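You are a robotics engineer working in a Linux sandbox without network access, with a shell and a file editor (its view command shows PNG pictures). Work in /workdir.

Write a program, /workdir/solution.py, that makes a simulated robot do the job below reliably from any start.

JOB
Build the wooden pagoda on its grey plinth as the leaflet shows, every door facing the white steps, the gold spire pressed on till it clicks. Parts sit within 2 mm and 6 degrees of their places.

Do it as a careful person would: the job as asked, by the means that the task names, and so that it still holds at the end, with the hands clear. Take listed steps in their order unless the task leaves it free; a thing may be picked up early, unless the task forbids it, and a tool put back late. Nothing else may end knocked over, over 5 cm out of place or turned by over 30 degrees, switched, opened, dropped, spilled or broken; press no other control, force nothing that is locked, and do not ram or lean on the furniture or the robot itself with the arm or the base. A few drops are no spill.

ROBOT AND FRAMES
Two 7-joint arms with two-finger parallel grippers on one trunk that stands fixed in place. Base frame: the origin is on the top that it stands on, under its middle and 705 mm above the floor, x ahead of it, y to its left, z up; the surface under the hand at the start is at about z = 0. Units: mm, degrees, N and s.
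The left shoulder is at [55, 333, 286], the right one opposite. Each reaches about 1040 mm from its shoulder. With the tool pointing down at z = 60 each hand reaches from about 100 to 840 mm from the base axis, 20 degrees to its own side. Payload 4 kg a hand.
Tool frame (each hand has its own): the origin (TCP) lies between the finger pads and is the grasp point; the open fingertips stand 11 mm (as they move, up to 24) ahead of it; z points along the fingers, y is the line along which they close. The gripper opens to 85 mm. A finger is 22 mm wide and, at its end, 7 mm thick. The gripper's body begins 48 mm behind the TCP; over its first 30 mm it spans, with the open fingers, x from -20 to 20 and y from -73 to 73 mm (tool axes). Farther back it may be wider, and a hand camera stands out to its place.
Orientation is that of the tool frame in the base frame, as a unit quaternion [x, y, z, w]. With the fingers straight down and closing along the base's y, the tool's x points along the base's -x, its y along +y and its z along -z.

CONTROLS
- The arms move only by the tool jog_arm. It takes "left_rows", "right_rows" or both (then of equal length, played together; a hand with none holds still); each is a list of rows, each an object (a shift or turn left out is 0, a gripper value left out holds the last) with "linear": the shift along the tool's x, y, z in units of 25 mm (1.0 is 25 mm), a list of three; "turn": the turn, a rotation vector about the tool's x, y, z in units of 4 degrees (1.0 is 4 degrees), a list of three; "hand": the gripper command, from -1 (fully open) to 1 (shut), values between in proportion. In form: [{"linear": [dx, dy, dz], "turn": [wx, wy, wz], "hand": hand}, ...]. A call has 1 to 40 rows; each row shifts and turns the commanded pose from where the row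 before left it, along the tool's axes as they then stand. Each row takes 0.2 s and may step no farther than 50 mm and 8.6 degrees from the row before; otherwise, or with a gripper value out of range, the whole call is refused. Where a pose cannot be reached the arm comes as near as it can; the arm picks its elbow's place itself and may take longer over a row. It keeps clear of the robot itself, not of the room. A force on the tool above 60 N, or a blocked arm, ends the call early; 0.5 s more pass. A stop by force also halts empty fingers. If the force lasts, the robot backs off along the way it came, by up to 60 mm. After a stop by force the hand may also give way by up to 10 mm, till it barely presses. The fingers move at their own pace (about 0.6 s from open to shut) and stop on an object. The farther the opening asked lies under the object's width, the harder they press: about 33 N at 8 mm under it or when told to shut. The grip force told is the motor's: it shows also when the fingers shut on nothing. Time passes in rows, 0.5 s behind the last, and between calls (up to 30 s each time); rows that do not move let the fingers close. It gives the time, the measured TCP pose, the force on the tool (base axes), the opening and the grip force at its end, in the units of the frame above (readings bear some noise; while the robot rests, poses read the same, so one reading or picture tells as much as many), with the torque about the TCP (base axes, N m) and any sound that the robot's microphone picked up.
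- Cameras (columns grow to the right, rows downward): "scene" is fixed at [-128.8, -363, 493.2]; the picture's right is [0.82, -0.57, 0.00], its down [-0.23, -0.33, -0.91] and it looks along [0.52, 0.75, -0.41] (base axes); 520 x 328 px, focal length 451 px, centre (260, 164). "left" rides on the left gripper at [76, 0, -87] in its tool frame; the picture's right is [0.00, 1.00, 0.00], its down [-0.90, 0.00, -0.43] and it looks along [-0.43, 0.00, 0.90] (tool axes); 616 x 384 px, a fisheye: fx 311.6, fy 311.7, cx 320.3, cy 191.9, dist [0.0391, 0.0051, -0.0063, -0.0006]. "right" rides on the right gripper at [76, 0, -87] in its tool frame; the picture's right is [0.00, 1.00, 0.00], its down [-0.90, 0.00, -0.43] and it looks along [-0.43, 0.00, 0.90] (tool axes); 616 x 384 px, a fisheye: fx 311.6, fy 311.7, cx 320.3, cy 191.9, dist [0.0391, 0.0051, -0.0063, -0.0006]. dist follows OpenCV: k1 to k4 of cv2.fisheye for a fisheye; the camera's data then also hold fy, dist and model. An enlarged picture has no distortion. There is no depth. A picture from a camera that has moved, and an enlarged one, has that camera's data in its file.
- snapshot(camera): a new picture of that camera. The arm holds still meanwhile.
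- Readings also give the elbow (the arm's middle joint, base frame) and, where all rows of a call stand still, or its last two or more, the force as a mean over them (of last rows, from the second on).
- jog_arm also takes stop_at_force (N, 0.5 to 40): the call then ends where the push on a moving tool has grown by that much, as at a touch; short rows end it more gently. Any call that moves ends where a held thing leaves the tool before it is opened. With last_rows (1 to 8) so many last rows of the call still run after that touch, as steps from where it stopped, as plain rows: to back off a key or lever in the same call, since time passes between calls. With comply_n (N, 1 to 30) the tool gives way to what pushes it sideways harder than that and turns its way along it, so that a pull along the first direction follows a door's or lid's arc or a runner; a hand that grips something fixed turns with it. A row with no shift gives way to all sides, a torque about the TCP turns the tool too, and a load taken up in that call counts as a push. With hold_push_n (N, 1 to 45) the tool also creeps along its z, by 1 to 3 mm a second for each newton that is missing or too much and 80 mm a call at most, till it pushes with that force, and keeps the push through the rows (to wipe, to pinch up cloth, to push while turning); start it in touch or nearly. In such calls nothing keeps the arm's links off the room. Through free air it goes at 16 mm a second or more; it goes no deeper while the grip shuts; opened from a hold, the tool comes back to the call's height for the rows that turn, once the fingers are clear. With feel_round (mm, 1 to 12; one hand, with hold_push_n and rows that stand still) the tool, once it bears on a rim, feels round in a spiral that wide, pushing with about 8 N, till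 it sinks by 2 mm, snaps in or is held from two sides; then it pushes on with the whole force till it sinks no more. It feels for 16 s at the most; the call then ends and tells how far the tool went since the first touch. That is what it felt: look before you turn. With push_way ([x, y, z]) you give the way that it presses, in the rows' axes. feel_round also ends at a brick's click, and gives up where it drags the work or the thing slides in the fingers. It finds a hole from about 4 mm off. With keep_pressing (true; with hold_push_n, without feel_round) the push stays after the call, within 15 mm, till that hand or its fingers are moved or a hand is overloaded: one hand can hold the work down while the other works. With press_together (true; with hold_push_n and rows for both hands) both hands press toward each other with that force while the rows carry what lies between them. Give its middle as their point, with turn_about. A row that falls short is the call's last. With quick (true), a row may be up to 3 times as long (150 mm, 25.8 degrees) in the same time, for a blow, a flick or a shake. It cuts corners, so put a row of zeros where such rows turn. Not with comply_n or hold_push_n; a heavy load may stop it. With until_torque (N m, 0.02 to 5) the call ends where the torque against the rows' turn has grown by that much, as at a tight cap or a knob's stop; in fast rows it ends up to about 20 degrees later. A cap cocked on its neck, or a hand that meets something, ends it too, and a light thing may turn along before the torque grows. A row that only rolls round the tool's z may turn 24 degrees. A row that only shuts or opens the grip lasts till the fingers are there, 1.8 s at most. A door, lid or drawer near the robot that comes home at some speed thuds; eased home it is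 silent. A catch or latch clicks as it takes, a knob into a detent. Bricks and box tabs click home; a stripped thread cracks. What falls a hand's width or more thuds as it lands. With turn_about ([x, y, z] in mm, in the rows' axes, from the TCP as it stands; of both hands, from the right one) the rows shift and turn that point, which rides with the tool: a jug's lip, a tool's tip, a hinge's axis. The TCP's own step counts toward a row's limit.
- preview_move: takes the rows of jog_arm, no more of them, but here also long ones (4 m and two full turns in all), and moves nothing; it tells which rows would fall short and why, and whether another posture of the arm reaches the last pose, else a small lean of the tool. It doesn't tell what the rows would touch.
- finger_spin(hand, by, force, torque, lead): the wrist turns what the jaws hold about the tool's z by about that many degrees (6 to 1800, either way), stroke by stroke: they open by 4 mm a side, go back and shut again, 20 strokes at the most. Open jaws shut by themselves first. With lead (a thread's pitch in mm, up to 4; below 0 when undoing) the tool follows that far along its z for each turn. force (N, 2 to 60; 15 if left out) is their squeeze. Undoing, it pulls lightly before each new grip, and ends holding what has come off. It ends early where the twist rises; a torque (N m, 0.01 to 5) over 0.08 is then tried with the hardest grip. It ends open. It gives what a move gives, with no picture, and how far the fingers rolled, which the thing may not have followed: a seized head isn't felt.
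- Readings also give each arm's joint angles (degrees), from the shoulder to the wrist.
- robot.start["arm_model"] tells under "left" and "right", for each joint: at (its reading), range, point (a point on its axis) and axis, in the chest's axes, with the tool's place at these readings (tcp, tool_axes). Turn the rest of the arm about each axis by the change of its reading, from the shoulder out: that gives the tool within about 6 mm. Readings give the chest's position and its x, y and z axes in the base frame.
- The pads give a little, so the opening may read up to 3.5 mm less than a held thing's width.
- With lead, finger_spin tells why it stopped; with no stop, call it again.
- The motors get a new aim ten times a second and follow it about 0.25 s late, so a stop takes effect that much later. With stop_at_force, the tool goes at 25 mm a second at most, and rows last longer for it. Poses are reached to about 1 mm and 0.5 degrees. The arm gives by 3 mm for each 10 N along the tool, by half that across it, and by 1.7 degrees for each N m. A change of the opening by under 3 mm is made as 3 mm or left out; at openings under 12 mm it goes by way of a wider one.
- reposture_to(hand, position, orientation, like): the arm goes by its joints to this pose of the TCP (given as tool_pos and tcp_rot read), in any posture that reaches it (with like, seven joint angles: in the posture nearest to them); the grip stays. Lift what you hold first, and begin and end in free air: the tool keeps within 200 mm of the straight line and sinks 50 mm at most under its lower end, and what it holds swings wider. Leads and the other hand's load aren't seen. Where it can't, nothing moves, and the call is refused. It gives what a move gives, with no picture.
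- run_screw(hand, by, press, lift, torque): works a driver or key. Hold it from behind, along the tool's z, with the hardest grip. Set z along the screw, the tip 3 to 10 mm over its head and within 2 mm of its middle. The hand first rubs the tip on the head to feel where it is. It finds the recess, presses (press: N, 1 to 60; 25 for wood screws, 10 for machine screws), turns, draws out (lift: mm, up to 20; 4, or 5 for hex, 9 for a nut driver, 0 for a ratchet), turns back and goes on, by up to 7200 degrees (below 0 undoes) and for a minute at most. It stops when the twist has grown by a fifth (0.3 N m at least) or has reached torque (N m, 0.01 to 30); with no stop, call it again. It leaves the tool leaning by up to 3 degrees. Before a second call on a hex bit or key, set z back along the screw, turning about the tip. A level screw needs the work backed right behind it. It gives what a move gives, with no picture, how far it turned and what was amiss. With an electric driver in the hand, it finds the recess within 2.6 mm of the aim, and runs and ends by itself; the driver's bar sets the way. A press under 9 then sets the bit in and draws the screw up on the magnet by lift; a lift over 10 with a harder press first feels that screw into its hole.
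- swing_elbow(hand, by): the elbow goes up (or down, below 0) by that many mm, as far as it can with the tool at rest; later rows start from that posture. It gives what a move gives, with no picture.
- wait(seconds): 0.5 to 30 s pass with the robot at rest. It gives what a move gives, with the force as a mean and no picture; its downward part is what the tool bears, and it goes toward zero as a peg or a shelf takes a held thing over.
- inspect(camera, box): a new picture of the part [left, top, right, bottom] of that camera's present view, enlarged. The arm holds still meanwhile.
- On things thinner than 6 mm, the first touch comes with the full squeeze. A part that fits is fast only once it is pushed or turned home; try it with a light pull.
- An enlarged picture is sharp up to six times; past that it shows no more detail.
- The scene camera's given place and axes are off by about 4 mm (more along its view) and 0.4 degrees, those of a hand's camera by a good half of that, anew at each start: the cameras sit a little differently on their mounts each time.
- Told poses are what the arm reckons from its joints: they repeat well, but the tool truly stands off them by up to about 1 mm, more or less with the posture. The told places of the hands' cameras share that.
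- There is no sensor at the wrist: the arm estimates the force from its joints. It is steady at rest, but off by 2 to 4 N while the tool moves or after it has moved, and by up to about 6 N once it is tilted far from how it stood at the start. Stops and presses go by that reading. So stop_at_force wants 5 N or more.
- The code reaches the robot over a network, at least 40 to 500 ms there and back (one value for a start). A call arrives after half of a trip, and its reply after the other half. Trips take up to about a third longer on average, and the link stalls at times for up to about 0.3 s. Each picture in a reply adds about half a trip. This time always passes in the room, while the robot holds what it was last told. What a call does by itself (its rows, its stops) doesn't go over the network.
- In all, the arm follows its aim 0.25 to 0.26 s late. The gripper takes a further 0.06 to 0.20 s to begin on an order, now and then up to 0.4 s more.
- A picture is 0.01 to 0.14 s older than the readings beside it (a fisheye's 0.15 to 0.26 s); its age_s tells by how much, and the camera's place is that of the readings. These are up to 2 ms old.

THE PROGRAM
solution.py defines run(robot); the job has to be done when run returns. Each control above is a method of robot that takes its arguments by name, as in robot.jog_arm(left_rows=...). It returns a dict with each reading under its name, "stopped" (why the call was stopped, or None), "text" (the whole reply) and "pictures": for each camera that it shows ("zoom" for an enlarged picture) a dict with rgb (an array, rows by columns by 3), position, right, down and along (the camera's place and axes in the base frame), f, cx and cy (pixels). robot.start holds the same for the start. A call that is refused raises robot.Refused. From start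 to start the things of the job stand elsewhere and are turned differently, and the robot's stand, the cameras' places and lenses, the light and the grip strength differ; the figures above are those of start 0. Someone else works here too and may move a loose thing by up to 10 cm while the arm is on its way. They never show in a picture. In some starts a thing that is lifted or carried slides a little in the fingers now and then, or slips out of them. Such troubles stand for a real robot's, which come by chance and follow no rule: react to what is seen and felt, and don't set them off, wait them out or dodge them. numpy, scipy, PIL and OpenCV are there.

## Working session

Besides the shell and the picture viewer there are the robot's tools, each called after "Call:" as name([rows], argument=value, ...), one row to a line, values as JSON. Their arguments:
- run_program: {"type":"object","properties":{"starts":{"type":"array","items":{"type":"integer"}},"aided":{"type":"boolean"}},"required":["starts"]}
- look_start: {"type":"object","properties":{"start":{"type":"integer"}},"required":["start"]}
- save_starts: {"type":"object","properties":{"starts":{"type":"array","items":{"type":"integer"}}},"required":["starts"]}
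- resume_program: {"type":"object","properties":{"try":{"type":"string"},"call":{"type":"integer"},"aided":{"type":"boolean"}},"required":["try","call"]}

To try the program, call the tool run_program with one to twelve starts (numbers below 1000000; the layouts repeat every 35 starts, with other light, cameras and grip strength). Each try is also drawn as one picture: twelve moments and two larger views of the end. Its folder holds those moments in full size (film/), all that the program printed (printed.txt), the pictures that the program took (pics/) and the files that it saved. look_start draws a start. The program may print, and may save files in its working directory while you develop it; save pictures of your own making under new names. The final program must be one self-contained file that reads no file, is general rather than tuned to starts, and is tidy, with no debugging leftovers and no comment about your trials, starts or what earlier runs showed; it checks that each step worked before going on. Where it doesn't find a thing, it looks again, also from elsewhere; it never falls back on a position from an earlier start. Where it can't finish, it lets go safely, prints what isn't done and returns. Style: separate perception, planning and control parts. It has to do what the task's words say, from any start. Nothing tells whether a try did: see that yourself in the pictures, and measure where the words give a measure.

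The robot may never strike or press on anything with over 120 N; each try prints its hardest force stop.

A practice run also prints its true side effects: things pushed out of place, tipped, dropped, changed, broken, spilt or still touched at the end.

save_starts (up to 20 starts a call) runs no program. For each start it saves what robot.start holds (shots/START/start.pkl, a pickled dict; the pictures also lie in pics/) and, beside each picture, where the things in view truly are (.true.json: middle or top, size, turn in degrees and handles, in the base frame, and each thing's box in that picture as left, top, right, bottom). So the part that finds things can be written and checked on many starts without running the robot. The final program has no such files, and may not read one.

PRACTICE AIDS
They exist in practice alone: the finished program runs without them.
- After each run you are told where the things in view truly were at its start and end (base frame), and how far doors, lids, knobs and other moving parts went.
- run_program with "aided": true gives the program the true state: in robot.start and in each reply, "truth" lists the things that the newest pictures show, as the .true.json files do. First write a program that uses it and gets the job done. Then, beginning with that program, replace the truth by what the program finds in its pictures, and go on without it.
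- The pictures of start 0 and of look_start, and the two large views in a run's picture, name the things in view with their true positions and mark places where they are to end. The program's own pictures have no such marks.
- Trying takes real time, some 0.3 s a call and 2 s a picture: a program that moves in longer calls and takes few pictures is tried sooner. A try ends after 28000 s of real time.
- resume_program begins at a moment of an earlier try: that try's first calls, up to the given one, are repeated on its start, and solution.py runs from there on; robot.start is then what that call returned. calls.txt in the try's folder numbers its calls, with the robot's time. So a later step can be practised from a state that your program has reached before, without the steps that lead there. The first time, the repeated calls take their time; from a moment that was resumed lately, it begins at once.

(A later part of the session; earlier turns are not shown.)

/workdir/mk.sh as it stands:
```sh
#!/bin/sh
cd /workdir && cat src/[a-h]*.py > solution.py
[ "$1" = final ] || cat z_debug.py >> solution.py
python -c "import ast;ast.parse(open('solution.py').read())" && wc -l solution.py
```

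```bash
cd /workdir && cat src/f_arm.py src/g_move.py src/g_scout.py
```

```text
# ======================================================================
# Control
# ======================================================================
class Setback(Exception):
    """A step did not work; the builder looks again and goes on from what it finds."""


class Slip(Setback):
    """A part has left the fingers."""

    def __init__(self, part, T):
        super().__init__(f"the {part.name} slipped out of the fingers")
        self.part, self.pose = part, T


class Arm:
    """One arm with its gripper and camera."""

    def __init__(self, robot, name):
        start = robot.start
        self.robot, self.name, self.load, self.heard_click = robot, name, None, False
        self.kinematics = Kinematics(start["arm_model"][name], pose(start["chest position"], np.array(start["chest axes"]).T))
        self.base = self.kinematics.shoulder
        self.side = np.sign(self.base[1])
        self.resting = np.array([12 * self.side, -8, 0, 50, 0, 70, 0])
        self.read(start)
        self.lens = Picture(start["pictures"][name])
        self.mount = inverse(self.tool) @ self.lens.pose
        self.eye, self.white = self.mount[:3, 3], np.ones(3)

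    def read(self, reply):
        self.tool = pose(reply[f"{self.name}_tool_pos"], Rotation.from_quat(reply[f"{self.name}_tcp_rot"]).as_matrix())
        self.joints = np.array(reply[f"{self.name}_joint angles"], float)
        self.opening = reply[f"{self.name}_gripper_width"]
        self.heard_click |= any(sound in str(reply.get("heard")) for sound in ("snap", "click"))
        say_reply(reply)
        if self.load and self.opening < 3:
            load, self.load = self.load, None
            raise Slip(load.part, self.tool @ load.grip)
        if self.load and "left the tool" in str(reply["stopped"]):
            self.pause()
            raise Setback(f"the {self.load.part.name} shifted in the fingers")
        return reply

    @property
    def carried(self):
        """The pose of the part in the fingers."""
        return self.tool @ self.load.grip

    def follow(self, tools, opening=None, **options):
        """Jog through the tool poses; gives the last reply."""
        for first in range(0, len(tools), 40):
            poses = [self.tool, *tools[first:first + 40]]
            rows = [{"linear": (apply(inverse(A), B[:3, 3]) / 25).tolist(), "turn": (turn_between(A, B) / 4).tolist()}
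                    for A, B in zip(poses, poses[1:])]
            if opening is not None:
                rows[0]["hand"] = 1 - 2 * min(opening, OPEN) / OPEN
            reply = self.read(self.robot.jog_arm(**{f"{self.name}_rows": rows}, **options))
            if reply["stopped"]:
                break
        return reply

    def move(self, goal, step=30.0, opening=None, **options):
        return self.follow(line(self.tool, goal, step), opening, **options)

    def feel_in(self, push):
        """Feel round with the load till it sinks, pressing straight down."""
        self.follow([self.tool] * 10, hold_push_n=push, feel_round=3, push_way=(-self.tool[2, :3]).tolist())

    def grip(self, opening):
        self.read(self.robot.jog_arm(**{f"{self.name}_rows": [{"hand": 1 - 2 * min(opening, OPEN) / OPEN}]}))

    def pause(self):
        self.read(self.robot.wait(seconds=0.5))

    def reposture(self, q, goal=None):
        goal = self.kinematics.forward(q)[1][0] if goal is None else goal
        return self.read(self.robot.reposture_to(hand=self.name, position=goal[:3, 3].tolist(), like=np.asarray(q).tolist(),
                                                 orientation=Rotation.from_matrix(goal[:3, :3]).as_quat().tolist()))

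    def pixels(self, points, tool=None):
        """Where points appear in the camera's whole view."""
        camera = (self.tool if tool is None else tool) @ self.mount
        return self.lens.project(apply(self.lens.pose @ inverse(camera), points))

    def covers(self, tool=None, load=True):
        """What of the hand and its load may stand in the camera's way."""
        tool = self.tool if tool is None else tool
        held = [(self.load.part.solids, tool @ self.load.grip)] if self.load and load else []
        return [(hand_solids(round(self.opening)), tool), *held]

    def picture(self, box):
        """An enlarged picture of a box of the view, with the camera's place corrected."""
        reply = self.robot.inspect(camera=self.name, box=[int(edge) for edge in box])
        picture = Picture(reply["pictures"]["zoom"], self.white)
        self.tool = picture.pose @ inverse(self.mount)
        picture.eye = apply(self.tool, self.eye)
        return picture

    def zoom(self, part, T, margin):
        """A picture of the part in this pose and of so many mm around it."""
        corners = apply(T, part.corners)
        pixels = self.pixels(corners[:, None] + margin * np.array([[1, 0, 0], [-1, 0, 0], [0, 1, 0], [0, -1, 0]])).reshape(-1, 2)
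        size = np.array([self.lens.width, self.lens.height])
        middle = np.clip((pixels.min(0) + pixels.max(0)) / 2, 20, size - 20)
        half = max(np.ptp(pixels, axis=0).max() / 2, 45)
        return self.picture([*np.maximum(middle - half, 0), *np.minimum(middle + half, size)])

    def calibrate(self):
        """Learn where the camera truly sits, and its colour cast, from the open fingers."""
        picture = self.picture([170, 200, 470, 340])
        agreement, shift, white = read_fingers(picture, self.tool, self.opening)
        say(self.name, "fingers", round(agreement, 2), shift.round(1))
        if agreement > 0.6:
            self.eye, self.white = self.eye + shift, white
        return agreement > 0.6


CARRYING_STEP = 15.0    # mm a row: slow enough that a part which slips out is not flung


class Mover:
    """Takes the arms through free air, one at a time."""

    def __init__(self, robot):
        self.arms = [Arm(robot, name) for name in ("left", "right")]
        self.room = Room(self.arms)

    def travel(self, arm, goal, posture=None):
        for other in self.arms:
            if other is not arm and posture is None:
                self.rest(other)
        self.room.tried.append(goal)
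        route = plan_route(self.room, arm, goal, posture)
        if route is None:
            raise Setback(f"there is no clear way for the {arm.name} arm")
        up, postures, down = route
        if arm.load:
            tools = [arm.kinematics.forward(q)[1] for q in (postures[0], swing(postures, 0.25))]
            legs = [functools.partial(arm.follow, [*thinned(np.vstack(tools), CARRYING_STEP)[:-1], raised(goal, down)])]
        else:
            *stops, last = swing(postures, 75)
            legs = [*(functools.partial(arm.reposture, q) for q in stops), functools.partial(arm.reposture, last, raised(goal, down))]
        if up:
            legs.insert(0, functools.partial(arm.move, raised(arm.tool, up)))
        if down:
            legs.append(functools.partial(arm.move, goal, 20))
        for leg in legs:
            stopped = leg()["stopped"]
            if stopped:
                arm.pause()
                self.room.headroom += 30
                raise Setback(f"the {arm.name} arm was stopped ({stopped})")
        self.room.tried.pop()
        if arm.load:
            say("carried", (arm.tool - goal)[:3, 3].round(1), (arm.joints - arm.kinematics.solve(goal)[0]).round())

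    def rest(self, arm):
        if np.abs(arm.joints - arm.resting).max() > 10:
            self.travel(arm, arm.kinematics.forward(arm.resting)[1][0], arm.resting)

    def unfold(self):
        """Raise both hands inward over the work, and only there turn their cameras round."""
        for arm in sorted(self.arms, key=lambda one: abs(one.tool[1, 3])):
            posture = arm.kinematics.solve(pose((330, 240 * arm.side, 565), tool_axes(180, 12)))[0]
            arm.reposture([*posture[:6], np.clip(arm.joints[6], -165, 165)])
            arm.reposture(posture)
            arm.pause()
            any(arm.calibrate() for _ in range(3))

    @staticmethod
    def withdraw(arm):
        """Draw the empty fingers off a part, up to where the camera sees it whole."""
        arm.move(drawn_back(arm.tool, 35), 15)
        arm.move(raised(arm.tool, LOOK_HEIGHT - 35), opening=OPEN)


# How far a guess may be off: three shifts (mm) and three turns (degrees)
FAR_DOUBT = (8, 8, 2, 0, 0, 5)
NEAR_DOUBT = (6, 6, 1.5, 0.3, 0.3, 5)
LOOSE_DOUBT = (5, 5, 5, 5, 5, 5)
FALLEN_DOUBT = (8, 8, 8, 12, 12, 12)
HELD_DOUBT = (4, 1, 3, 0.7, 8, 0.7)
TILES = ([10, 0, 240, 250], [205, 0, 435, 250], [400, 0, 616, 250])


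class Scout:
    """Points the cameras, and keeps the room's record of the parts up to date."""

    def __init__(self, mover):
        self.mover, self.room, self.places = mover, mover.room, mover.room.places
        self.walls = {}         # what has been seen of each storey's four walls
        self.decoys = []        # colours and places of things that only looked like a part

    def lose(self, part, T):
        self.places.pop(part, None)
        self.walls.pop(part, None)
        self.room.traces[part] = T

    def record(self, part, T, picture, covers):
        if tilt_of(T) < 2.5:
            T = upright(T[:3, 3], yaw_of(T))
            if part is not PLINTH and T[2, 3] < TRAY_FLOOR + 4:
                self.room.spots[part] = T
        self.room.note(part, T)
        if part.kind == "storey":
            self.note_walls(part, wall_kinds(picture, part, T, covers))

    def note_walls(self, part, kinds):
        """Add to what is known of a storey's walls; once its door is known, its pose has that in front."""
        known = self.walls.get(part, kinds)
        if all(None in pair or pair[0] == pair[1] for pair in zip(kinds, known)):
            kinds = [new or old for new, old in zip(kinds, known)]
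        if kinds.count("window") == 3:
            kinds = [kind or "door" for kind in kinds]
        say("walls", part.name, kinds)
        if kinds.count("door") == 1:
            self.places[part] = self.places[part] @ upright((0, 0, 0), 90 * kinds.index("door"))
            kinds = ["door", "window", "window", "window"]
        self.walls[part] = [None] * 4 if kinds.count("door") > 1 or kinds.count("window") > 3 else kinds

    def knows_front(self, part):
        return part.kind != "storey" or self.walls.get(part, [None])[0] == "door"

    def scan(self, arm, stances, doubt):
        """Sightings of parts, each in one of its given stances, in all that the camera sees."""
        covers = arm.covers() + self.room.bodies()
        leads = [(score, part, T) for picture in map(arm.picture, TILES) for part in stances
                 for score, T in candidates(picture, part, stances[part], covers)]
        seen = list(self.decoys)
        for _, part, T in sorted(leads, key=lambda lead: -lead[0]):
            point = apply(T, part.middle)
            near = [(point - old, 25) for colour, old in seen if colour == part.colour]
            near += [(point - apply(place, other.middle), 22) for other, place in self.places.items()]
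            near += [(point[:2] - one.base[:2], 60) for one in self.mover.arms]
            if part in self.places or any(np.linalg.norm(offset) < radius for offset, radius in near):
                continue
            seen.append((part.colour, point))
            picture = arm.zoom(part, T, 25)
            found = [(one, recognise(picture, one, stances[one], point, doubt, covers))
                     for one in stances if one.kind == part.kind and one not in self.places]
            part, sighting = max(found, key=lambda pair: pair[1].quality)
            say("lead", round(_, 2), part.name, sighting)
            if sighting.good and sighting.coverage > 0.6 and (part is not PLINTH or steps_show(picture, sighting.pose)):
                yield part, sighting.pose, picture, covers

    def survey(self):
        """Find the kit, laid out upright, from the hands' places over it."""
        for arm in self.mover.arms:
            stances = {part: [lying(part, 0, floor=0 if part is PLINTH else TRAY_FLOOR)] for part in KIT if part not in self.places}
            if stances:
                for found in self.scan(arm, stances, FAR_DOUBT):
                    self.record(*found)

    def look_from(self, tools, worth):
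        """Take a hand to the best of the tool poses that has not been tried; gives its arm, or None."""
        arm, tool = plan_view(self.room, self.mover.arms, tools, worth)
        if arm:
            self.mover.travel(arm, tool)
            self.room.tried.append(tool)
            arm.pause()
        return arm

    def confirm(self, part, T, eye):
        """Accept a part that was seen from one place only if it also shows from another."""
        points, middle = apply(T, part.corners), apply(T, part.middle)

        def worth(arm, tool):
            ray = apply(tool, arm.eye) - middle
            apart = unit(ray) @ unit(eye - middle) < 0.97
            return apart * (in_view(self.room, arm, tool, points).mean() - np.linalg.norm(ray) / 1500)

        arm = self.look_from(np.vstack([views_of(middle, distance) for distance in (160, 330)]), worth)
        if arm:
            picture, covers = arm.zoom(part, T, 20), arm.covers() + self.room.bodies()
            sighting = measure(picture, part, T, FALLEN_DOUBT, covers)
            say("confirm", part.name, sighting)
            if sighting.good and np.linalg.norm(apply(sighting.pose, part.middle) - middle) < 15 and part.foot(sighting.pose) > -6:
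                return self.record(part, sighting.pose, picture, covers)
        self.decoys.append((part.colour, middle))

    def search(self, part):
        """Look for a part from one place after another, first where it was last."""
        trace = self.room.traces.get(part)
        lookouts = [] if trace is None else [(trace[:3, 3] * [1, 1, 0], distance) for distance in (220, 260, 400)]
        span = self.room.ground if len(self.room.ground) else np.array([[300, -450], [300, 450]])
        middle, half = (span.max(0) + span.min(0)) / 2, np.ptp(span, axis=0) / 2 + 40
        lookouts += [(np.array([*(middle + half * (x, y)), 0]), 420) for x in (0, 1, -1) for y in (0, 1, -1)]
        tops = [T[2, 3] + other.seat for other, T in self.places.items() if other is PLINTH or T[2, 3] > TRAY_RIM]
        for point, distance in lookouts:
            patch = point + [(x, y, TRAY_RIM) for x in range(-120, 121, 40) for y in range(-120, 121, 40)]
            arm = self.look_from(views_of(point, distance), lambda one, T: in_view(self.room, one, T, patch).mean())
            ways = [[lying(part, 0, floor=0)]] if part is PLINTH else [
                fallen_stances(part, TRAY_FLOOR / 2), [lying(part, tip, floor=max(tops, default=0)) for tip in (0, 15)]]
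            for stances in ways if arm else []:
                for _, T, picture, _ in self.scan(arm, {part: stances}, FALLEN_DOUBT):
                    self.confirm(part, T, picture.eye)
                    break
                if part in self.places:
                    return
        self.decoys.clear()
        raise Setback(f"the {part.name} is nowhere to be seen")

    def locate(self, arm, part, doubt=None):
        """Measure a resting part afresh from where the hand is; it may have been moved."""
        guess = self.places[part]
        doubt = doubt or (LOOSE_DOUBT if tilt_of(guess) > 1 else NEAR_DOUBT)
        covers = arm.covers() + self.room.bodies([part])
        picture = arm.zoom(part, guess, 14)
        sighting = measure(picture, part, guess, doubt, covers)
        if not sighting.good:
            say("first fit", part.name, sighting)
            self.lose(part, guess)
            covers = arm.covers() + self.room.bodies()
            for _, T in candidates(arm.zoom(part, guess, 130), part, [guess], covers)[:3]:
                picture = arm.zoom(part, T, 20)
                sighting = recognise(picture, part, [guess], apply(T, part.middle), doubt, covers)
                say("second fit", part.name, sighting)
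                if sighting.good and (part is not PLINTH or steps_show(picture, sighting.pose)):
                    break
            else:
                self.room.tried.append(arm.tool)
                raise Setback(f"the {part.name} is not where it was")
        say("located", part.name, sighting, "change", (sighting.pose - guess)[:3, 3].round(1))
        self.record(part, sighting.pose, picture, covers)
        return self.places[part]

    def find_door(self, part):
        """Look at a storey's unseen walls till its door is known."""
        for _ in range(5):
            if self.knows_front(part):
                return
            T, known = self.places[part], self.walls.get(part, [None] * 4)
            walls = [T @ upright((0, 0, 0), 90 * k) @ pose((0, -part.width / 2, 0)) for k in range(4) if known[k] is None]

            def worth(arm, tool):
                count = 0
                for wall in walls:
                    points = apply(wall, [(x * part.width, 0, z) for x in (-0.5, 0.5) for z in (2, 34)])
                    facing = unit(apply(tool, arm.eye) - wall[:3, 3]) @ -wall[:3, 1]
                    count += facing > 0.28 and in_view(self.room, arm, tool, points, [part]).all()
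                return count / 2

            arm = self.look_from(views_of(apply(T, part.middle), 130), worth)
            if arm is None:
                break
            self.locate(arm, part)
        if not self.knows_front(part):
            raise Setback(f"the door of the {part.name} was not seen")

    def measure_load(self, arm):
        """Measure how the part sits in the fingers; False if that cannot be made out."""
        part, covers = arm.load.part, arm.covers(load=False) + self.room.bodies()
        picture = arm.zoom(part, arm.carried, 14)
        guess = arm.carried
        sighting = measure(picture, part, guess, HELD_DOUBT, covers, arm.tool[:3, :3])
        if not sighting.good:
            say("first held", part.name, sighting)
            picture = arm.zoom(part, guess, 40)
            sighting = best_of(measure(picture, part, raised(guess, -drop), np.multiply(HELD_DOUBT, 2.5), covers, arm.tool[:3, :3])
                               for drop in (0, 12, 24))
        say("held", part.name, sighting, "change", (apply(inverse(arm.tool), sighting.pose[:3, 3]) - arm.load.grip[:3, 3]).round(1),
            (inverse(arm.tool)[:3, :3] @ guess[:3, :3] @ turn_between(guess, sighting.pose)).round(1))
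        if sighting.good:
            arm.load.grip = inverse(arm.tool) @ sighting.pose
        else:
            arm.pause()
        return sighting.good
```

```bash
cd /workdir && cat src/h_build.py z_debug.py ed.py
```

```text
PATIENCE = 30                   # steps that one part may cost; a setback counts as three
SPIRE_SHOULDER = 19.5
SPIRE_PUSHES = (16, 24, 32, 40)


class Builder:
    """Puts the parts on the tower in the leaflet's order, and checks each one."""

    def __init__(self, robot):
        self.troubles = (Setback, robot.Refused)
        self.mover = Mover(robot)
        self.scout = Scout(self.mover)
        self.arms, self.room, self.places = self.mover.arms, self.mover.room, self.mover.room.places
        self.tower = [PLINTH]
        self.front = 0.0
        self.clicked = False

    # ----- the tower -----
    def seat(self):
        """Where the next part has to sit."""
        top = self.tower[-1]
        return upright(self.places[top][:3, 3] + UP * top.seat, self.front)

    def note_tower(self):
        """Set the whole tower by where its top part was last seen, unless that has come off."""
        top = self.tower[-1]
        T, height = self.places[top], sum(part.seat for part in self.tower[:-1])
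        if top is not PLINTH and (abs(T[2, 3] - height) > 6 or tilt_of(T) > 4):
            self.tower.pop()
            raise Setback(f"the {top.name} no longer sits on the tower")
        if top.period:
            self.front += wrap(yaw_of(T) - self.front, top.period)
        for k, part in enumerate(self.tower):
            self.room.note(part, upright(T[:3, 3] - UP * sum(one.seat for one in self.tower[k:-1]), self.front))
            if part.kind == "storey":
                self.scout.walls[part] = ["door", "window", "window", "window"]

    def sits(self, part):
        """Whether the part, as last seen, is home on top of the tower and faces the right way."""
        T = self.places[part]
        off = (T - self.seat())[:3, 3]
        if part is SPIRE:
            return self.clicked and np.linalg.norm(off) < 8
        turn = wrap(yaw_of(T) - self.front, 360 if part.kind == "storey" else part.period)
        return np.linalg.norm(off[:2]) < 5 and abs(off[2]) < 3.5 and tilt_of(T) < 3 and abs(turn) < 6 and self.scout.knows_front(part)

    # ----- taking and leaving -----
    def stopovers(self, part, now):
        return plan_stopovers(self.room, part, now, seats_like(part, self.seat()))

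    def fetch(self, part):
        """Take the part in a grip that suits its seat or, failing that, a place for a new grip."""
        before = self.places[part]
        arm = None
        if self.scout.knows_front(part):
            arm, load = plan_transfer(self.room, part, mounting_grips(part), seats_like(part, self.seat()))
        if arm is None:
            arm, load = plan_transfer(self.room, part, righting_grips(part, before), *self.stopovers(part, before))
        if arm is None:
            self.scout.lose(part, before)
            raise Setback(f"no hand can take the {part.name} as it lies")
        say("plan", part.name, arm.name, "lean", round(tilt_of(load.grip)) - 180)
        self.mover.travel(arm, raised(load.tool_for(before), LOOK_HEIGHT))
        T = self.scout.locate(arm, part)
        if np.linalg.norm((T - before)[:3, 3]) < 15 and np.linalg.norm(turn_between(before, T)) < 10:
            self.grasp(arm, load, T)

    def grasp(self, arm, load, T):
        part, goal = load.part, load.tool_for(T)
        self.room.tried.append(goal)
        arm.move(drawn_back(goal, 40), opening=load.width + GRIP_PLAY)
        arm.move(goal, 4, stop_at_force=8)
        if np.linalg.norm((arm.tool - goal)[:3, 3]) > 4:
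            raise Setback(f"the fingers met something on their way to the {part.name}")
        doubt, covers = LOOSE_DOUBT if tilt_of(T) > 1 else NEAR_DOUBT, arm.covers() + self.room.bodies([part])
        if in_view(self.room, arm, arm.tool, apply(T, part.shell), [part]).mean() > 0.5:
            sighting = measure(arm.zoom(part, T, 12), part, T, doubt, covers)
            say("before closing", sighting, "change", (sighting.pose - T)[:3, 3].round(1), "tool off", (arm.tool - goal)[:3, 3].round(1))
            if not sighting.good or np.linalg.norm((sighting.pose - T)[:3, 3]) > 4:
                raise Setback(f"the {part.name} is not between the fingers")
            T = sighting.pose
            arm.move(load.tool_for(T))
        arm.grip(0)
        if abs(arm.opening - load.width) > 4:
            arm.grip(load.width + GRIP_PLAY)
            raise Setback(f"the fingers did not close squarely on the {part.name}")
        del self.places[part]
        arm.load = Load(part, inverse(arm.tool) @ T, load.width)
        self.room.tried.pop()
        arm.move(raised(arm.tool, 30), 10)
        if not self.scout.measure_load(arm):
            self.room.tried.append(goal)
            self.set_down(arm)

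    def release(self, arm):
        """Let go of the load, draw off and see how it has come to rest."""
        part, width = arm.load.part, arm.load.width
        self.room.note(part, settled(part, arm.carried))
        arm.load = None
        arm.grip(width + GRIP_PLAY)
        self.mover.withdraw(arm)
        self.scout.locate(arm, part, LOOSE_DOUBT)

    def set_down(self, arm):
        """Lower the load straight down till something bears it, and let go."""
        arm.move(raised(arm.tool, -arm.load.part.foot(arm.carried) - 8), 2.5, stop_at_force=7)
        self.release(arm)

    def put_aside(self, arm):
        goal = plan_goal(self.room, arm, *self.stopovers(arm.load.part, arm.carried))
        if goal is None:
            raise Setback(f"there is no place for the {arm.load.part.name}")
        say("aside", arm.load.part.name, goal[:3, 3].round(), round(yaw_of(goal)), round(tilt_of(goal)))
        self.mover.travel(arm, arm.load.tool_for(raised(goal, 35)))
        self.scout.measure_load(arm)
        arm.move(arm.load.tool_for(raised(goal, 15)), 8)
        self.set_down(arm)

    # ----- mounting -----
    def sight_tower(self, arm, seat):
        """Carry the load to where the camera sees the tower's top past it, and measure that."""
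        top, tool = self.tower[-1], arm.load.tool_for(seat)
        aside = unit(tool[:3, 1] * [1, 1, 0])
        ahead = np.cross(aside, UP)
        shifts = [x * ahead + y * aside + (TENON + z) * UP
                  for x in range(-105, 106, 15) for y in range(-120, 121, 20) for z in (30, 55)]
        body, peg = (apply(self.places[top], points) for points in (top.shell, top.corners[top.corners[:, 2] >= top.seat]))

        def worth(_, T):
            seen = [in_view(self.room, arm, T, points, self.tower).mean() for points in (body, peg)]
            askew = np.linalg.norm((apply(T, arm.eye) - seat[:3, 3])[:2])
            return min(seen[0], 0.6 if top is PLINTH else 0.85) + seen[1] - askew / 400 - np.linalg.norm((T - tool)[:3, 3]) / 1000

        _, view = plan_view(self.room, [arm], np.array([shifted(tool, shift) for shift in shifts]), worth)
        if view is None:
            raise Setback("the tower cannot be seen past the load")
        say("view", apply(inverse(tool), view[:3, 3]).round())
        self.mover.travel(arm, view)
        arm.pause()
        self.scout.locate(arm, top)
        self.note_tower()

    def insert(self, arm, seat):
        """Bring the load over its seat and down onto it; whether it went home."""
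        def height():
            return arm.carried[2, 3] - seat[2, 3]

        for clear, step in ((22, 20), (10, 6)):
            arm.move(arm.load.tool_for(raised(seat, TENON + clear)), step)
        if not self.scout.measure_load(arm):
            return False
        arm.heard_click = False
        reply = arm.move(arm.load.tool_for(raised(seat, TENON + 2)), 3, stop_at_force=8)
        say("hover error", (arm.carried - seat)[:3, 3].round(2))
        if not reply["stopped"]:
            arm.move(arm.load.tool_for(raised(seat, -7)), 1.5, stop_at_force=8)
        say("lowered", arm.load.part.name, (arm.carried - seat)[:3, 3].round(2))
        if 3 < height() < TENON + 3 and not arm.heard_click:
            arm.feel_in(10)
            say("felt", (arm.carried - seat)[:3, 3].round(2))
        if abs(height()) > 2.5:
            self.scout.measure_load(arm)
        if arm.load.part is SPIRE:
            return -3 < height() < 5 and self.press_spire(arm)
        return abs(height()) < 3

    def press_spire(self, arm):
        """Take the spire anew with the fingertips on its shoulder, and press ever harder till it clicks."""
        if not arm.heard_click:
            T, arm.load = arm.carried, None
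            self.room.note(SPIRE, T)
            arm.grip(SPIRE.grip_width + GRIP_PLAY)
            arm.move(raised(arm.tool, T[2, 3] + SPIRE_SHOULDER - apply(arm.tool, UP * fingertip(SPIRE.grip_width))[2]), 5)
            arm.grip(0)
            del self.places[SPIRE]
            arm.load, start = Load(SPIRE, inverse(arm.tool) @ T, SPIRE.grip_width), arm.tool
            for push in SPIRE_PUSHES:
                if not arm.heard_click:
                    arm.move(raised(start, -0.35 * push - 8), 1.0, stop_at_force=push)
                    say("pressed", push, (arm.carried - self.seat())[:3, 3].round(2), arm.opening)
            if not arm.heard_click:
                arm.follow([arm.tool] * 10, hold_push_n=45, push_way=(-arm.tool[2, :3]).tolist())
        self.clicked = arm.heard_click
        return self.clicked

    def ease_off(self, arm, seat):
        """Leave the seated parts in opposite corners of their play by turns, so that the play does not add up."""
        corner = 0 if arm.load.part is SPIRE else 1.3 * (-1) ** len(self.tower)
        shift = spin(UP, self.front) @ (corner, corner, arm.carried[2, 3] - seat[2, 3] + 1)
        arm.move(arm.load.tool_for(shifted(seat, shift)))
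        say("eased", (arm.carried - seat)[:3, 3].round(1), shift.round(1))

    def mount(self, arm):
        """Set the load on the tower; False if that cannot be done in this grip."""
        part = arm.load.part
        for _ in range(4):
            seat = plan_goal(self.room, arm, seats_like(part, self.seat()))
            if seat is None or not self.scout.knows_front(part) or arm.load.lean > MOUNTING_LEAN[part.kind] + 5:
                return False
            before = self.seat()
            self.sight_tower(arm, seat)
            if np.linalg.norm((self.seat() - before)[:3, 3]) > 15 or not self.scout.measure_load(arm):
                continue
            seat = self.seat() @ inverse(before) @ seat
            if self.insert(arm, seat):
                self.ease_off(arm, seat)
                self.release(arm)
                return True
            arm.move(raised(arm.tool, 30), 10)
        return False

    # ----- the whole job -----
    def step(self):
        """Do the next thing that the state of the work calls for."""
        top, part = self.tower[-1], KIT[len(self.tower)]
        holder = next((arm for arm in self.arms if arm.load), None)
        if holder:
            if holder.load.part is not part or top not in self.places or not self.mount(holder):
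                self.put_aside(holder)
        elif top not in self.places:
            self.scout.search(top)
            self.note_tower()
        elif part not in self.places:
            self.scout.search(part)
        elif self.sits(part):
            say("SEATED", part.name, (self.places[part] - self.seat())[:3, 3].round(1), round(wrap(yaw_of(self.places[part]) - self.front, 90), 1))
            self.tower.append(part)
            self.note_tower()
            self.room.tried.clear()
        elif not self.scout.knows_front(part) and tilt_of(self.places[part]) < 15:
            self.scout.find_door(part)
        else:
            self.fetch(part)

    def recover(self, trouble):
        """Take note of a lost part, and get the hands clear of whatever they were at."""
        if isinstance(trouble, Slip):
            self.scout.lose(trouble.part, upright(trouble.pose[:3, 3] * (1, 1, 0)))
        for arm in self.arms:
            if arm.load is None and arm.opening < OPEN - 3:
                self.mover.withdraw(arm)

    def build(self):
        self.mover.unfold()
        self.scout.survey()
        if PLINTH in self.places:
            self.note_tower()
        steps, trouble = collections.Counter(), None
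        while len(self.tower) < len(KIT) and steps[len(self.tower)] < PATIENCE:
            steps[len(self.tower)] += 1
            try:
                if trouble:
                    trouble, pending = None, trouble
                    self.recover(pending)
                self.step()
            except self.troubles as setback:
                print(f"Setback: {setback}.")
                steps[len(self.tower)] += 2
                trouble = setback
        for arm in self.arms:
            if arm.load:
                self.set_down(arm)
            self.mover.rest(arm)
        missing = [part.name for part in KIT[len(self.tower):]]
        print(f"Not done: the {', the '.join(missing)}." if missing else "The pagoda is built.")


def say(*words):
    print(*(f"[{w.pose[:3, 3].round(1)} y{yaw_of(w.pose):.1f} t{tilt_of(w.pose):.1f} c{w.colour:.2f} a{w.agreement:.2f} v{w.coverage:.2f}]"
            if isinstance(w, Sighting) else w for w in words))


def say_reply(reply):
    if reply.get("heard") or (reply.get("stopped") and "grown" not in reply["stopped"]):
        print("  reply", reply.get("clock"), reply.get("heard"), str(reply.get("stopped"))[:200])


def run(robot):
    np.set_printoptions(suppress=True, precision=2, linewidth=200)
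    Builder(robot).build()

import pickle, sys, time
_measure = measure


def measure(picture, part, guess, doubt, covers, axes=np.eye(3)):
    s = _measure(picture, part, guess, doubt, covers, axes)
    pickle.dump(dict(n=picture.number, eye=picture.eye, white=picture.white, part=part.name, guess=guess, pose=s.pose, doubt=doubt, axes=axes,
                     who=sys._getframe(1).f_code.co_name, tool=picture.tool, opening=picture.opening, q=(s.colour, s.agreement, s.coverage)), open("fits.pkl", "ab"))
    return s


_picture = Arm.picture
_pictures = [0]


def _numbered(self, box):
    p = _picture(self, box)
    p.number, p.white, p.tool, p.opening = _pictures[0], self.white, self.tool, self.opening
    _pictures[0] += 1
    return p


Arm.picture = _numbered
_run = run


def run(robot):
    try:
        _run(robot)
    except Setback as e:
        print("SETBACK", e)
    print("cpu", round(time.process_time()))
    print("\n" * 3 + " " * 2000)


_rest_all = Builder.build


def inspect_tower(self, stage=0):
    axis = self.places[PLINTH][:3, 3]
    for yaw in range(0, 360, 60):
        tool = upright(axis, yaw) @ pose((100, 0, 275), tool_axes(180, 0))
        try:
            arm, _ = plan_view(self.room, self.arms, tool[None], lambda a, T: 1)
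            if arm is None:
                continue
            self.mover.travel(arm, tool)
        except Setback:
            continue
        arm.pause()
        px = arm.pixels(np.vstack([apply(self.places[p], p.corners) for p in KIT]))
        pic = arm.picture([*(px.min(0) - 8).clip(0), *np.minimum(px.max(0) + 8, (616, 384))])
        pickle.dump(dict(stage=stage, n=pic.number, eye=pic.eye, white=pic.white, tool=pic.tool, yaw=yaw, arm=arm.name, places=[self.places[p] for p in KIT]), open("final.pkl", "ab"))


def build(self):
    _rest_all(self)
    if len(self.tower) < len(KIT):
        return
    inspect_tower(self)
    for stage, d in enumerate(SHIFTS):
        arm, load = plan_transfer(self.room, SPIRE, 0, [self.places[SPIRE]])
        self.mover.travel(arm, raised(load.tool_for(self.places[SPIRE]), LOOK_HEIGHT))
        T = self.scout.locate(arm, SPIRE)
        goal = load.tool_for(T)
        arm.move(drawn_back(goal, 40), opening=36)
        arm.move(goal, 4, stop_at_force=8)
        arm.grip(0)
        start = arm.tool
        arm.move(shifted(arm.tool, spin(UP, self.front) @ d), 1)
        say("shifted", (arm.tool - start)[:3, 3], self.front)
        arm.grip(36)
        self.mover.withdraw(arm)
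        self.scout.locate(arm, SPIRE)
        self.note_tower()
        inspect_tower(self, stage + 1)


SHIFTS = []
Builder.build = build
def sub(path, old, new, count=1):
    s=open(path).read(); assert old in s,(path,old); open(path,'w').write(s.replace(old,new,count))
def cut(path, first, nxt, new):
    s=open(path).read(); a=s.index(first); b=s.index(nxt,a+1) if nxt else len(s); open(path,'w').write(s[:a]+new+s[b:])
```

```bash
cd /workdir && ./mk.sh
```

```text
1805 solution.py
```

Call:
run_program(starts=[16,17,19,21])

```text
start 16: the program ran to its end; ended at 390 s after 216 calls; force stops 0; side effects: none; picture: runs/021_start16/film.png
truly, at the start (base frame, mm): pagoda plinth middle [236.0, 410.0, 17.0], turned 151.0 degrees; large pagoda storey middle [238.0, 602.0, 28.0], turned 3.0 degrees; large pagoda roof middle [291.0, 737.0, 24.0], turned -71.0 degrees; medium pagoda storey middle [281.0, 247.0, 28.0], turned -171.0 degrees; medium pagoda roof middle [382.0, 210.0, 24.0], turned -92.0 degrees; small pagoda storey middle [284.0, 163.0, 28.0], turned -103.0 degrees; small pagoda roof middle [338.0, 615.0, 24.0], turned -69.0 degrees; pagoda spire middle [203.0, 692.0, 26.0], turned -77.0 degrees; yellow stacking ring middle [500.0, 25.0, 61.0], turned -90.0 degrees; orange stacking ring middle [500.0, 25.0, 43.0], turned -90.0 degrees; red stacking ring middle [500.0, 25.0, 25.0], turned -90.0 degrees; ring stacker middle [500.0, 25.0, 72.0], turned -90.0 degrees; green stacking ring middle [365.0, 35.0, 9.0], turned -90.0 degrees; wooden play tray middle [275.0, 667.0, 7.0], turned -77.0 degrees; shape sorter lid middle [463.0, -165.0, 89.0], turned to -0.0 degrees (shut 0.0, open 115.0); wooden play tray middle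 [338.0, 209.0, 7.0], turned -89.0 degrees
truly, at the end (base frame, mm): pagoda plinth middle [236.0, 410.0, 17.0], turned 151.0 degrees; large pagoda storey middle [234.0, 406.0, 46.0], turned 151.0 degrees; large pagoda roof middle [234.0, 406.0, 76.0], turned -29.0 degrees; medium pagoda storey middle [234.0, 406.0, 106.0], turned 150.0 degrees; medium pagoda roof middle [234.0, 406.0, 136.0], turned -30.0 degrees; small pagoda storey middle [234.0, 406.0, 166.0], turned 150.0 degrees; small pagoda roof middle [234.0, 406.0, 196.0], turned -30.0 degrees; pagoda spire middle [234.0, 406.0, 226.0], turned -108.0 degrees; wooden play tray middle [338.0, 209.0, 7.0], turned -89.0 degrees; leaflet middle [599.0, 353.0, 133.0], turned -84.0 degrees; green stacking ring middle [365.0, 35.0, 9.0], turned -90.0 degrees; yellow stacking ring middle [500.0, 25.0, 61.0], turned -90.0 degrees; blue stacking ring middle [285.0, -20.0, 9.0], turned -90.0 degrees; orange stacking ring middle [500.0, 25.0, 43.0], turned -90.0 degrees; wooden play tray middle [275.0, 667.0, 7.0], turned -77.0 degrees; red stacking ring middle [500.0, 25.0, 25.0], turned -90.0 degrees
truly, parts that move: shape sorter lid turns from 0 (shut) to 115 (open) degrees: -0 at the start, -0 to -0 on the way, -0 at the end
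.9 t0.2 c0.97 a0.99 v0.72] change [ 0.1  0.  -0.1] [-0.1  0.   0. ]
hover error [-0.16 -0.37 11.28]
  reply 355.7 snap stopped in row 11 (left hand): the force on the tool changed by as much as was asked; the commanded pose now lies on the row's line, as far along as the tool got
lowered spire [0.5  0.06 1.38]
eased [-0.4 -0.3  2.3] [0.  0.  2.4]
located spire [[234.2 406.2 208. ] y-31.8 t0.8 c0.95 a0.90 v1.00] change [1.5 0.8 1.1]
SEATED spire [1.1 0.4 3.3] -1.9
The pagoda is built.
cpu 46

start 17: the program ran to its end; ended at 406 s after 227 calls; force stops 0; side effects: none; picture: runs/021_start17/film.png
truly, at the start (base frame, mm): pagoda plinth middle [231.0, -75.0, 17.0], turned -122.0 degrees; large pagoda storey middle [235.0, 190.0, 28.0], turned -2.0 degrees; large pagoda roof middle [299.0, 321.0, 24.0], turned -76.0 degrees; medium pagoda storey middle [266.0, -234.0, 28.0], turned -173.0 degrees; medium pagoda roof middle [366.0, -276.0, 24.0], turned -94.0 degrees; small pagoda storey middle [265.0, -318.0, 28.0], turned -105.0 degrees; small pagoda roof middle [336.0, 195.0, 24.0], turned -74.0 degrees; pagoda spire middle [208.0, 282.0, 26.0], turned -82.0 degrees; teal fish ball middle [478.0, 284.0, 52.0], turned -90.0 degrees; leaflet middle [573.0, -127.0, 133.0], turned -95.0 degrees; pink and blue spiky ball middle [535.0, 369.0, 59.0], turned 13.0 degrees; green and orange spiky ball middle [579.0, 269.0, 59.0], turned 11.0 degrees; clear scalloped dish middle [531.0, 308.0, 15.0], turned -90.0 degrees; grey plush raccoon middle [719.0, 226.0, 90.0]; red plush dog middle [717.0, 406.0, 103.0]; wooden play tray middle [277.0, 252.0, 7.0], turned -82.0 degrees
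truly, at the end (base frame, mm): pagoda plinth middle [231.0, -75.0, 17.0], turned -122.0 degrees; large pagoda storey middle [235.0, -77.0, 46.0], turned -122.0 degrees; large pagoda roof middle [235.0, -77.0, 76.0], turned -122.0 degrees; medium pagoda storey middle [235.0, -78.0, 106.0], turned -122.0 degrees; medium pagoda roof middle [235.0, -78.0, 136.0], turned -32.0 degrees; small pagoda storey middle [235.0, -78.0, 166.0], turned -122.0 degrees; small pagoda roof middle [235.0, -78.0, 196.0], turned -122.0 degrees; pagoda spire middle [235.0, -78.0, 226.0], turned -112.0 degrees; wooden play tray middle [322.0, -275.0, 7.0], turned -91.0 degrees; leaflet middle [573.0, -127.0, 133.0], turned -95.0 degrees; green stacking ring middle [365.0, -415.0, 9.0], turned -90.0 degrees; yellow stacking ring middle [500.0, -425.0, 61.0], turned -90.0 degrees; blue stacking ring middle [285.0, -470.0, 9.0], turned -90.0 degrees; orange stacking ring middle [500.0, -425.0, 43.0], turned -90.0 degrees; red stacking ring middle [500.0, -425.0, 25.0], turned -90.0 degrees; ring stacker middle [500.0, -425.0, 72.0], turned -90.0 degrees
truly, parts that move: top grey drawer slides from 0 (shut) to 296 (open) mm: 0 at the start, 0 to 0 on the way, 0 at the end; middle grey drawer slides from 0 (shut) to 296 (open) mm: 0 at the start, 0 to 0 on the way, 0 at the end; left birch drawer slides from 0 (shut) to 304 (open) mm: 0 at the start, 0 to 0 on the way, 0 at the end
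ies on the row's line, as far along as the tool got
pressed 16 [1.05 1.35 1.55] 15.6
  reply 366.7 snap stopped in row 16 (right hand): the force on the tool changed by as much as was asked; the commanded pose now lies on the row's line, as far along as the tool got
pressed 24 [ 0.59  0.61 -2.25] 15.6
eased [-0.4 -1.4 -1.4] [ 0.   0.  -1.3]
located spire [[234.6 -77.3 207.2] y-32.8 t0.5 c0.99 a0.92 v1.00] change [-0.   2.   3.6]
SEATED spire [-0.4  0.7  2.2] -0.5
The pagoda is built.
cpu 41

start 19: the program ran to its end; ended at 409 s after 242 calls; force stops 0; side effects: none; picture: runs/021_start19/film.png
truly, at the start (base frame, mm): pagoda plinth middle [250.0, -57.0, 17.0], turned 135.0 degrees; large pagoda storey middle [227.0, 204.0, 28.0], turned -18.0 degrees; large pagoda roof middle [325.0, 311.0, 24.0], turned -92.0 degrees; medium pagoda storey middle [244.0, -234.0, 28.0], turned -168.0 degrees; medium pagoda roof middle [346.0, -267.0, 24.0], turned -89.0 degrees; small pagoda storey middle [249.0, -317.0, 28.0], turned -100.0 degrees; small pagoda roof middle [325.0, 180.0, 24.0], turned -90.0 degrees; pagoda spire middle [226.0, 300.0, 26.0], turned -98.0 degrees; leaflet middle [583.0, -111.0, 133.0], turned -86.0 degrees; teal fish ball middle [478.0, 284.0, 52.0], turned -90.0 degrees; green and orange spiky ball middle [579.0, 269.0, 59.0], turned 11.0 degrees; pink and blue spiky ball middle [535.0, 369.0, 59.0], turned 13.0 degrees; clear scalloped dish middle [531.0, 308.0, 15.0], turned -90.0 degrees; grey plush raccoon middle [719.0, 226.0, 90.0]; yellow stacking ring middle [500.0, -425.0, 61.0], turned -90.0 degrees; orange stacking ring middle [500.0, -425.0, 43.0], turned -90.0 degrees
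truly, at the end (base frame, mm): pagoda plinth middle [251.0, -57.0, 17.0], turned 135.0 degrees; large pagoda storey middle [248.0, -60.0, 46.0], turned 135.0 degrees; large pagoda roof middle [247.0, -60.0, 76.0], turned -135.0 degrees; medium pagoda storey middle [247.0, -60.0, 106.0], turned 135.0 degrees; medium pagoda roof middle [247.0, -60.0, 136.0], turned -45.0 degrees; small pagoda storey middle [247.0, -61.0, 166.0], turned 135.0 degrees; small pagoda roof middle [247.0, -61.0, 196.0], turned -135.0 degrees; pagoda spire middle [247.0, -61.0, 226.0], turned -142.0 degrees; wooden play tray middle [302.0, -270.0, 7.0], turned -86.0 degrees; leaflet middle [583.0, -111.0, 133.0], turned -86.0 degrees; green stacking ring middle [365.0, -415.0, 9.0], turned -90.0 degrees; yellow stacking ring middle [500.0, -425.0, 61.0], turned -90.0 degrees; orange stacking ring middle [500.0, -425.0, 43.0], turned -90.0 degrees; blue stacking ring middle [285.0, -470.0, 9.0], turned -90.0 degrees; red stacking ring middle [500.0, -425.0, 25.0], turned -90.0 degrees; ring stacker middle [500.0, -425.0, 72.0], turned -90.0 degrees
] y-44.7 t0.2 c0.98 a0.99 v0.72] change [ 0.1 -0.  -0.1] [0. 0. 0.]
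hover error [ 0.94  0.61 12.79]
  reply 363.8 snap stopped in row 12 (right hand): the force on the tool changed by as much as was asked; the commanded pose now lies on the row's line, as far along as the tool got
lowered spire [0.55 0.79 1.29]
eased [-0.1 -0.3  2.5] [0.  0.  2.3]
located spire [[246.3 -61.4 207.6] y-44.1 t0.7 c0.96 a0.96 v1.00] change [0.8 0.4 0.2]
SEATED spire [0.7 0.1 2.5] 0.6
The pagoda is built.
cpu 64

start 21: the program ran to its end; ended at 387 s after 228 calls; force stops 0; side effects: none; picture: runs/021_start21/film.png
truly, at the start (base frame, mm): pagoda plinth middle [238.0, 427.0, 17.0], turned 60.0 degrees; large pagoda storey middle [240.0, 662.0, 28.0], turned -4.0 degrees; large pagoda roof middle [309.0, 790.0, 24.0], turned -78.0 degrees; medium pagoda storey middle [234.0, 265.0, 28.0], turned -169.0 degrees; medium pagoda roof middle [336.0, 230.0, 24.0], turned -90.0 degrees; small pagoda storey middle [238.0, 181.0, 28.0], turned -101.0 degrees; small pagoda roof middle [341.0, 663.0, 24.0], turned -76.0 degrees; pagoda spire middle [216.0, 755.0, 26.0], turned -84.0 degrees; wooden play tray middle [284.0, 722.0, 7.0], turned -84.0 degrees; shape sorter lid middle [463.0, -115.0, 89.0], turned to -0.0 degrees (shut 0.0, open 115.0); yellow stacking ring middle [500.0, 75.0, 61.0], turned -90.0 degrees; red cube block middle [330.0, -40.0, 16.0], turned -90.0 degrees; orange stacking ring middle [500.0, 75.0, 43.0], turned -90.0 degrees; shape sorter box middle [465.0, -115.0, 43.0], turned -90.0 degrees; blue cylinder block middle [308.0, -93.0, 19.0], turned -73.0 degrees; green stacking ring middle [365.0, 85.0, 9.0], turned -90.0 degrees
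truly, at the end (base frame, mm): pagoda plinth middle [239.0, 427.0, 17.0], turned 60.0 degrees; large pagoda storey middle [235.0, 429.0, 46.0], turned 60.0 degrees; large pagoda roof middle [235.0, 429.0, 76.0], turned -30.0 degrees; medium pagoda storey middle [235.0, 429.0, 106.0], turned 61.0 degrees; medium pagoda roof middle [235.0, 428.0, 136.0], turned -119.0 degrees; small pagoda storey middle [235.0, 428.0, 166.0], turned 60.0 degrees; small pagoda roof middle [235.0, 428.0, 196.0], turned -30.0 degrees; pagoda spire middle [235.0, 428.0, 226.0], turned -114.0 degrees; wooden play tray middle [292.0, 228.0, 7.0], turned -87.0 degrees; leaflet middle [551.0, 392.0, 133.0], turned -92.0 degrees; green stacking ring middle [365.0, 85.0, 9.0], turned -90.0 degrees; yellow stacking ring middle [500.0, 75.0, 61.0], turned -90.0 degrees; blue stacking ring middle [285.0, 30.0, 9.0], turned -90.0 degrees; orange stacking ring middle [500.0, 75.0, 43.0], turned -90.0 degrees; red stacking ring middle [500.0, 75.0, 25.0], turned -90.0 degrees; ring stacker middle [500.0, 75.0, 72.0], turned -90.0 degrees
truly, parts that move: shape sorter lid turns from 0 (shut) to 115 (open) degrees: -0 at the start, -0 to -0 on the way, -0 at the end; top grey drawer slides from 0 (shut) to 296 (open) mm: 0 at the start, 0 to 0 on the way, 0 at the end; middle grey drawer slides from 0 (shut) to 296 (open) mm: 0 at the start, 0 to 0 on the way, 0 at the end; left birch drawer slides from 0 (shut) to 304 (open) mm: 0 at the start, 0 to 0 on the way, 0 at the end
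e now lies on the row's line, as far along as the tool got
pressed 16 [1.08 1.83 1.61] 15.5
  reply 337.6 snap stopped in row 15 (left hand): the force on the tool changed by as much as was asked; the commanded pose now lies on the row's line, as far along as the tool got
pressed 24 [ 0.06  1.45 -2.  ] 15.5
eased [-0.8 -0.2 -1.5] [ 0.  0. -1.]
located spire [[235.6 426.2 207.7] y-30.6 t0.7 c0.91 a0.95 v1.00] change [1.8 0.1 4.4]
SEATED spire [ 1.  -0.1  2.8] -0.4
The pagoda is built.
cpu 46
```

```bash
cd /workdir && for s in 16 17 19 21; do echo == $s; grep -E '^(carried|Setback|eased|lowered|felt)' runs/021_start$s/printed.txt | cut -c1-140; done; python t12.py runs/021_start* 2>&1 | tail -20
```

```text
== 16
carried [ 0.3  0.9 -0.1] [-28.   4. -35.  -1.  11.   5. -15.]
lowered large storey [ 0.05  0.15 -0.23]
eased [0.  0.3 0.5] [1.8 0.5 0.8]
carried [-1.3  0.  -0.7] [-2.  0. -2.  0.  0. -0.  0.]
lowered large roof [ 0.01 -0.18  0.56]
eased [-1.  -0.7  1.7] [-1.8 -0.5  1.6]
carried [-0.1  0.5 -1.1] [  9.   0.  20.   1. -19.  -0.  11.]
lowered medium storey [ 0.99 -0.5   5.75]
felt [ 1.09 -1.55 -0.68]
eased [ 0.5 -1.   0. ] [1.8 0.5 0.3]
carried [-0.4  0.6  0.3] [14. -1. 10.  0.  4.  0. -7.]
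lowered medium roof [0.42 0.18 6.56]
felt [ 1.1   0.61 -0.34]
eased [-0.9 -0.5  0.8] [-1.8 -0.5  0.7]
carried [-1.  -1.   0.3] [ 54.  -8.  34.   1.  14.   3. -28.]
lowered small storey [ 0.61  0.03 -0.41]
eased [1.3 0.  0.3] [1.8 0.5 0.6]
carried [0.1 0.9 0.7] [-21.  -0. -10.  -1.  -5.   1.  13.]
lowered small roof [ 0.19  0.2  -0.24]
eased [-1.2 -0.5  0.8] [-1.8 -0.5  0.8]
carried [-0.8 -0.5 -1.5] [-23.  -1. -10.   0.  -5.   0.  15.]
lowered spire [0.5  0.06 1.38]
eased [-0.4 -0.3  2.3] [0.  0.  2.4]
== 17
carried [-0.5 -0.8 -0.4] [ 26.   2.  33.   1. -24.   3.  25.]
lowered large storey [-0.41 -0.47 -0.44]
eased [-0.8 -0.1 -0.2] [-0.4  1.8  0.6]
carried [ 0.3 -1.4 -0.5] [ 7. -0.  8.  1. -1. -1.  2.]
lowered large roof [-0.03 -0.72  1.37]
eased [ 0.8 -1.4  2. ] [ 0.4 -1.8  2.4]
carried [-0.4 -0.2 -0.2] [ 9.  0. 11.  0. -6.  0.  6.]
lowered medium storey [-0.66  0.72  6.98]
felt [-1.63  1.87 -0.32]
eased [-0.8  1.   0.4] [-0.4  1.8  0.7]
carried [ 0.1  0.4 -0.7] [-24.   1. -25.  -1.   1.   0.  -1.]
lowered medium roof [ 0.05 -0.74 -0.01]
eased [ 0.8 -1.2  0.7] [ 0.4 -1.8  1. ]
carried [-1.4  1.1 -1.1] [-6.  0. -7.  0.  2. -0. -2.]
lowered small storey [0.11 0.7  6.58]
felt [-1.44 -0.93 -0.52]
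eased [-1.2 -0.1 -0.4] [-0.4  1.8  0.5]
carried [ 0.9 -1.  -0.5] [ 4. -0.  5.  0.  0. -0.  0.]
lowered small roof [ 1.07  0.39 -0.48]
eased [-0.3 -1.9  0.5] [ 0.4 -1.8  0.5]
carried [-0.8  0.1  0.9] [ 4.  0.  4. -0.  0.  1. -1.]
lowered spire [ 0.22 -0.27  2.25]
eased [-0.4 -1.4 -1.4] [ 0.   0.  -1.3]
== 19
carried [ 1.1  0.3 -0.2] [-35.   8. -46.  -1.  36.   7. -38.]
lowered large storey [ 0.46  0.32 -1.  ]
eased [0.8 0.  0.1] [ 1.8  0.  -0. ]
Setback: the large roof slipped out of the fingers.
carried [1.2 1.2 0.6] [ 8. -0.  9. -0. -3.  1.  3.]
lowered large roof [ 0.47 -0.03  0.56]
eased [-1.   0.4  1.8] [-1.8  0.   1.6]
carried [-1.4  0.3  0. ] [-11.   1. -15.  -0.   8.   0.  -8.]
lowered medium storey [-0.38 -0.38  0.36]
eased [1.  0.4 1. ] [ 1.8 -0.   1.4]
carried [-0.3 -0.1  1. ] [ 6. -0.  8. -0. -2.  1.  2.]
lowered medium roof [-0.31 -0.25 -0.29]
eased [-1.8  0.3  0.5] [-1.8  0.   0.7]
carried [-1.6 -0.3  1.3] [-24.   3. -33.  -1.  14.   2. -14.]
lowered small storey [ 0.32 -0.66 -0.05]
eased [1.7 1.  1. ] [1.8 0.  1. ]
carried [-0.7 -0.  -0.8] [ 4. -0.  3.  0.  0. -0. -1.]
lowered small roof [0.56 0.71 0.15]
eased [-2.   0.6  1. ] [-1.8 -0.   1.1]
carried [0.7 1.  0.4] [ 6.  0.  6. -0.  0.  0. -0.]
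lowered spire [0.55 0.79 1.29]
eased [-0.1 -0.3  2.5] [0.  0.  2.3]
== 21
carried [-1.3  1.2 -2.3] [ 5.  0.  7.  1. -2. -0.  3.]
lowered large storey [-0.74  0.15 -0.61]
eased [-0.2 -0.1 -0.4] [ 0.5 -1.8  0.4]
carried [-0.4 -0.9 -0.5] [-1.  0. -1.  0. -0. -0.  0.]
lowered large roof [-0.42  0.23  0.23]
eased [-0.4  0.8  1.4] [-0.5  1.8  1.2]
carried [ 0.3 -0.  -1.2] [ 15.   2.  35.   1. -34.   2.  19.]
lowered medium storey [0.07 0.32 0.08]
eased [-0.3 -2.4  1. ] [ 0.5 -1.8  1.1]
carried [-0.8 -1.5 -0.8] [ 35.  -3.  26.   1.   8.   1. -14.]
lowered medium roof [ 0.21  1.54 -0.53]
eased [-0.4  1.1  0.3] [-0.5  1.8  0.5]
carried [ 1.  -0.5 -0.3] [36. -2. 30.  1.  5. -0. -9.]
lowered small storey [-0.55  0.3   6.87]
felt [-0.33  1.12 -0.22]
eased [ 0.  -1.6  0.8] [ 0.5 -1.8  0.8]
carried [ 0.6 -0.2 -0.4] [-17.  -0. -10.  -0.  -4.   0.   9.]
lowered small roof [-0.37  1.22  6.59]
felt [-1.17 -0.69 -0.9 ]
eased [-1.3  1.  -0.9] [-0.5  1.8  0.1]
carried [ 0.3  1.1 -0.1] [-18.   0. -10.  -0.  -4.   0.   9.]
lowered spire [-0.14  1.05  2.1 ]
eased [-0.8 -0.2 -1.5] [ 0.  0. -1.]
runs/021_start16
0 mean 4 [-0.4 -0.3  0.2 -0.5 -0.  -1. ] lateral [-0.1 -0.3  0.3 -0.6  0.2 -1.1] top 1.2 scatter [0.4 0.2]
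runs/021_start17
0 mean 5 [ 0.2 -0.4  0.7 -0.5 -0.3 -1. ] lateral [ 0.2 -0.4  0.2 -1.  -0.4 -1.1] top 1.2 scatter [0.4 0.7]
runs/021_start19
0 mean 6 [ 0.  -0.3 -0.7 -0.4 -0.8 -0.9] lateral [-0.1 -0.2 -0.8 -0.4 -0.8 -0.5] top 1.0 scatter [0.4 0.5]
runs/021_start21
0 mean 6 [ 0.5 -0.3  0.6 -0.8  0.6 -1. ] lateral [ 0.4 -0.2  0.6 -0.8  0.5 -0.9] top 1.0 scatter [0.9 1. ]
```

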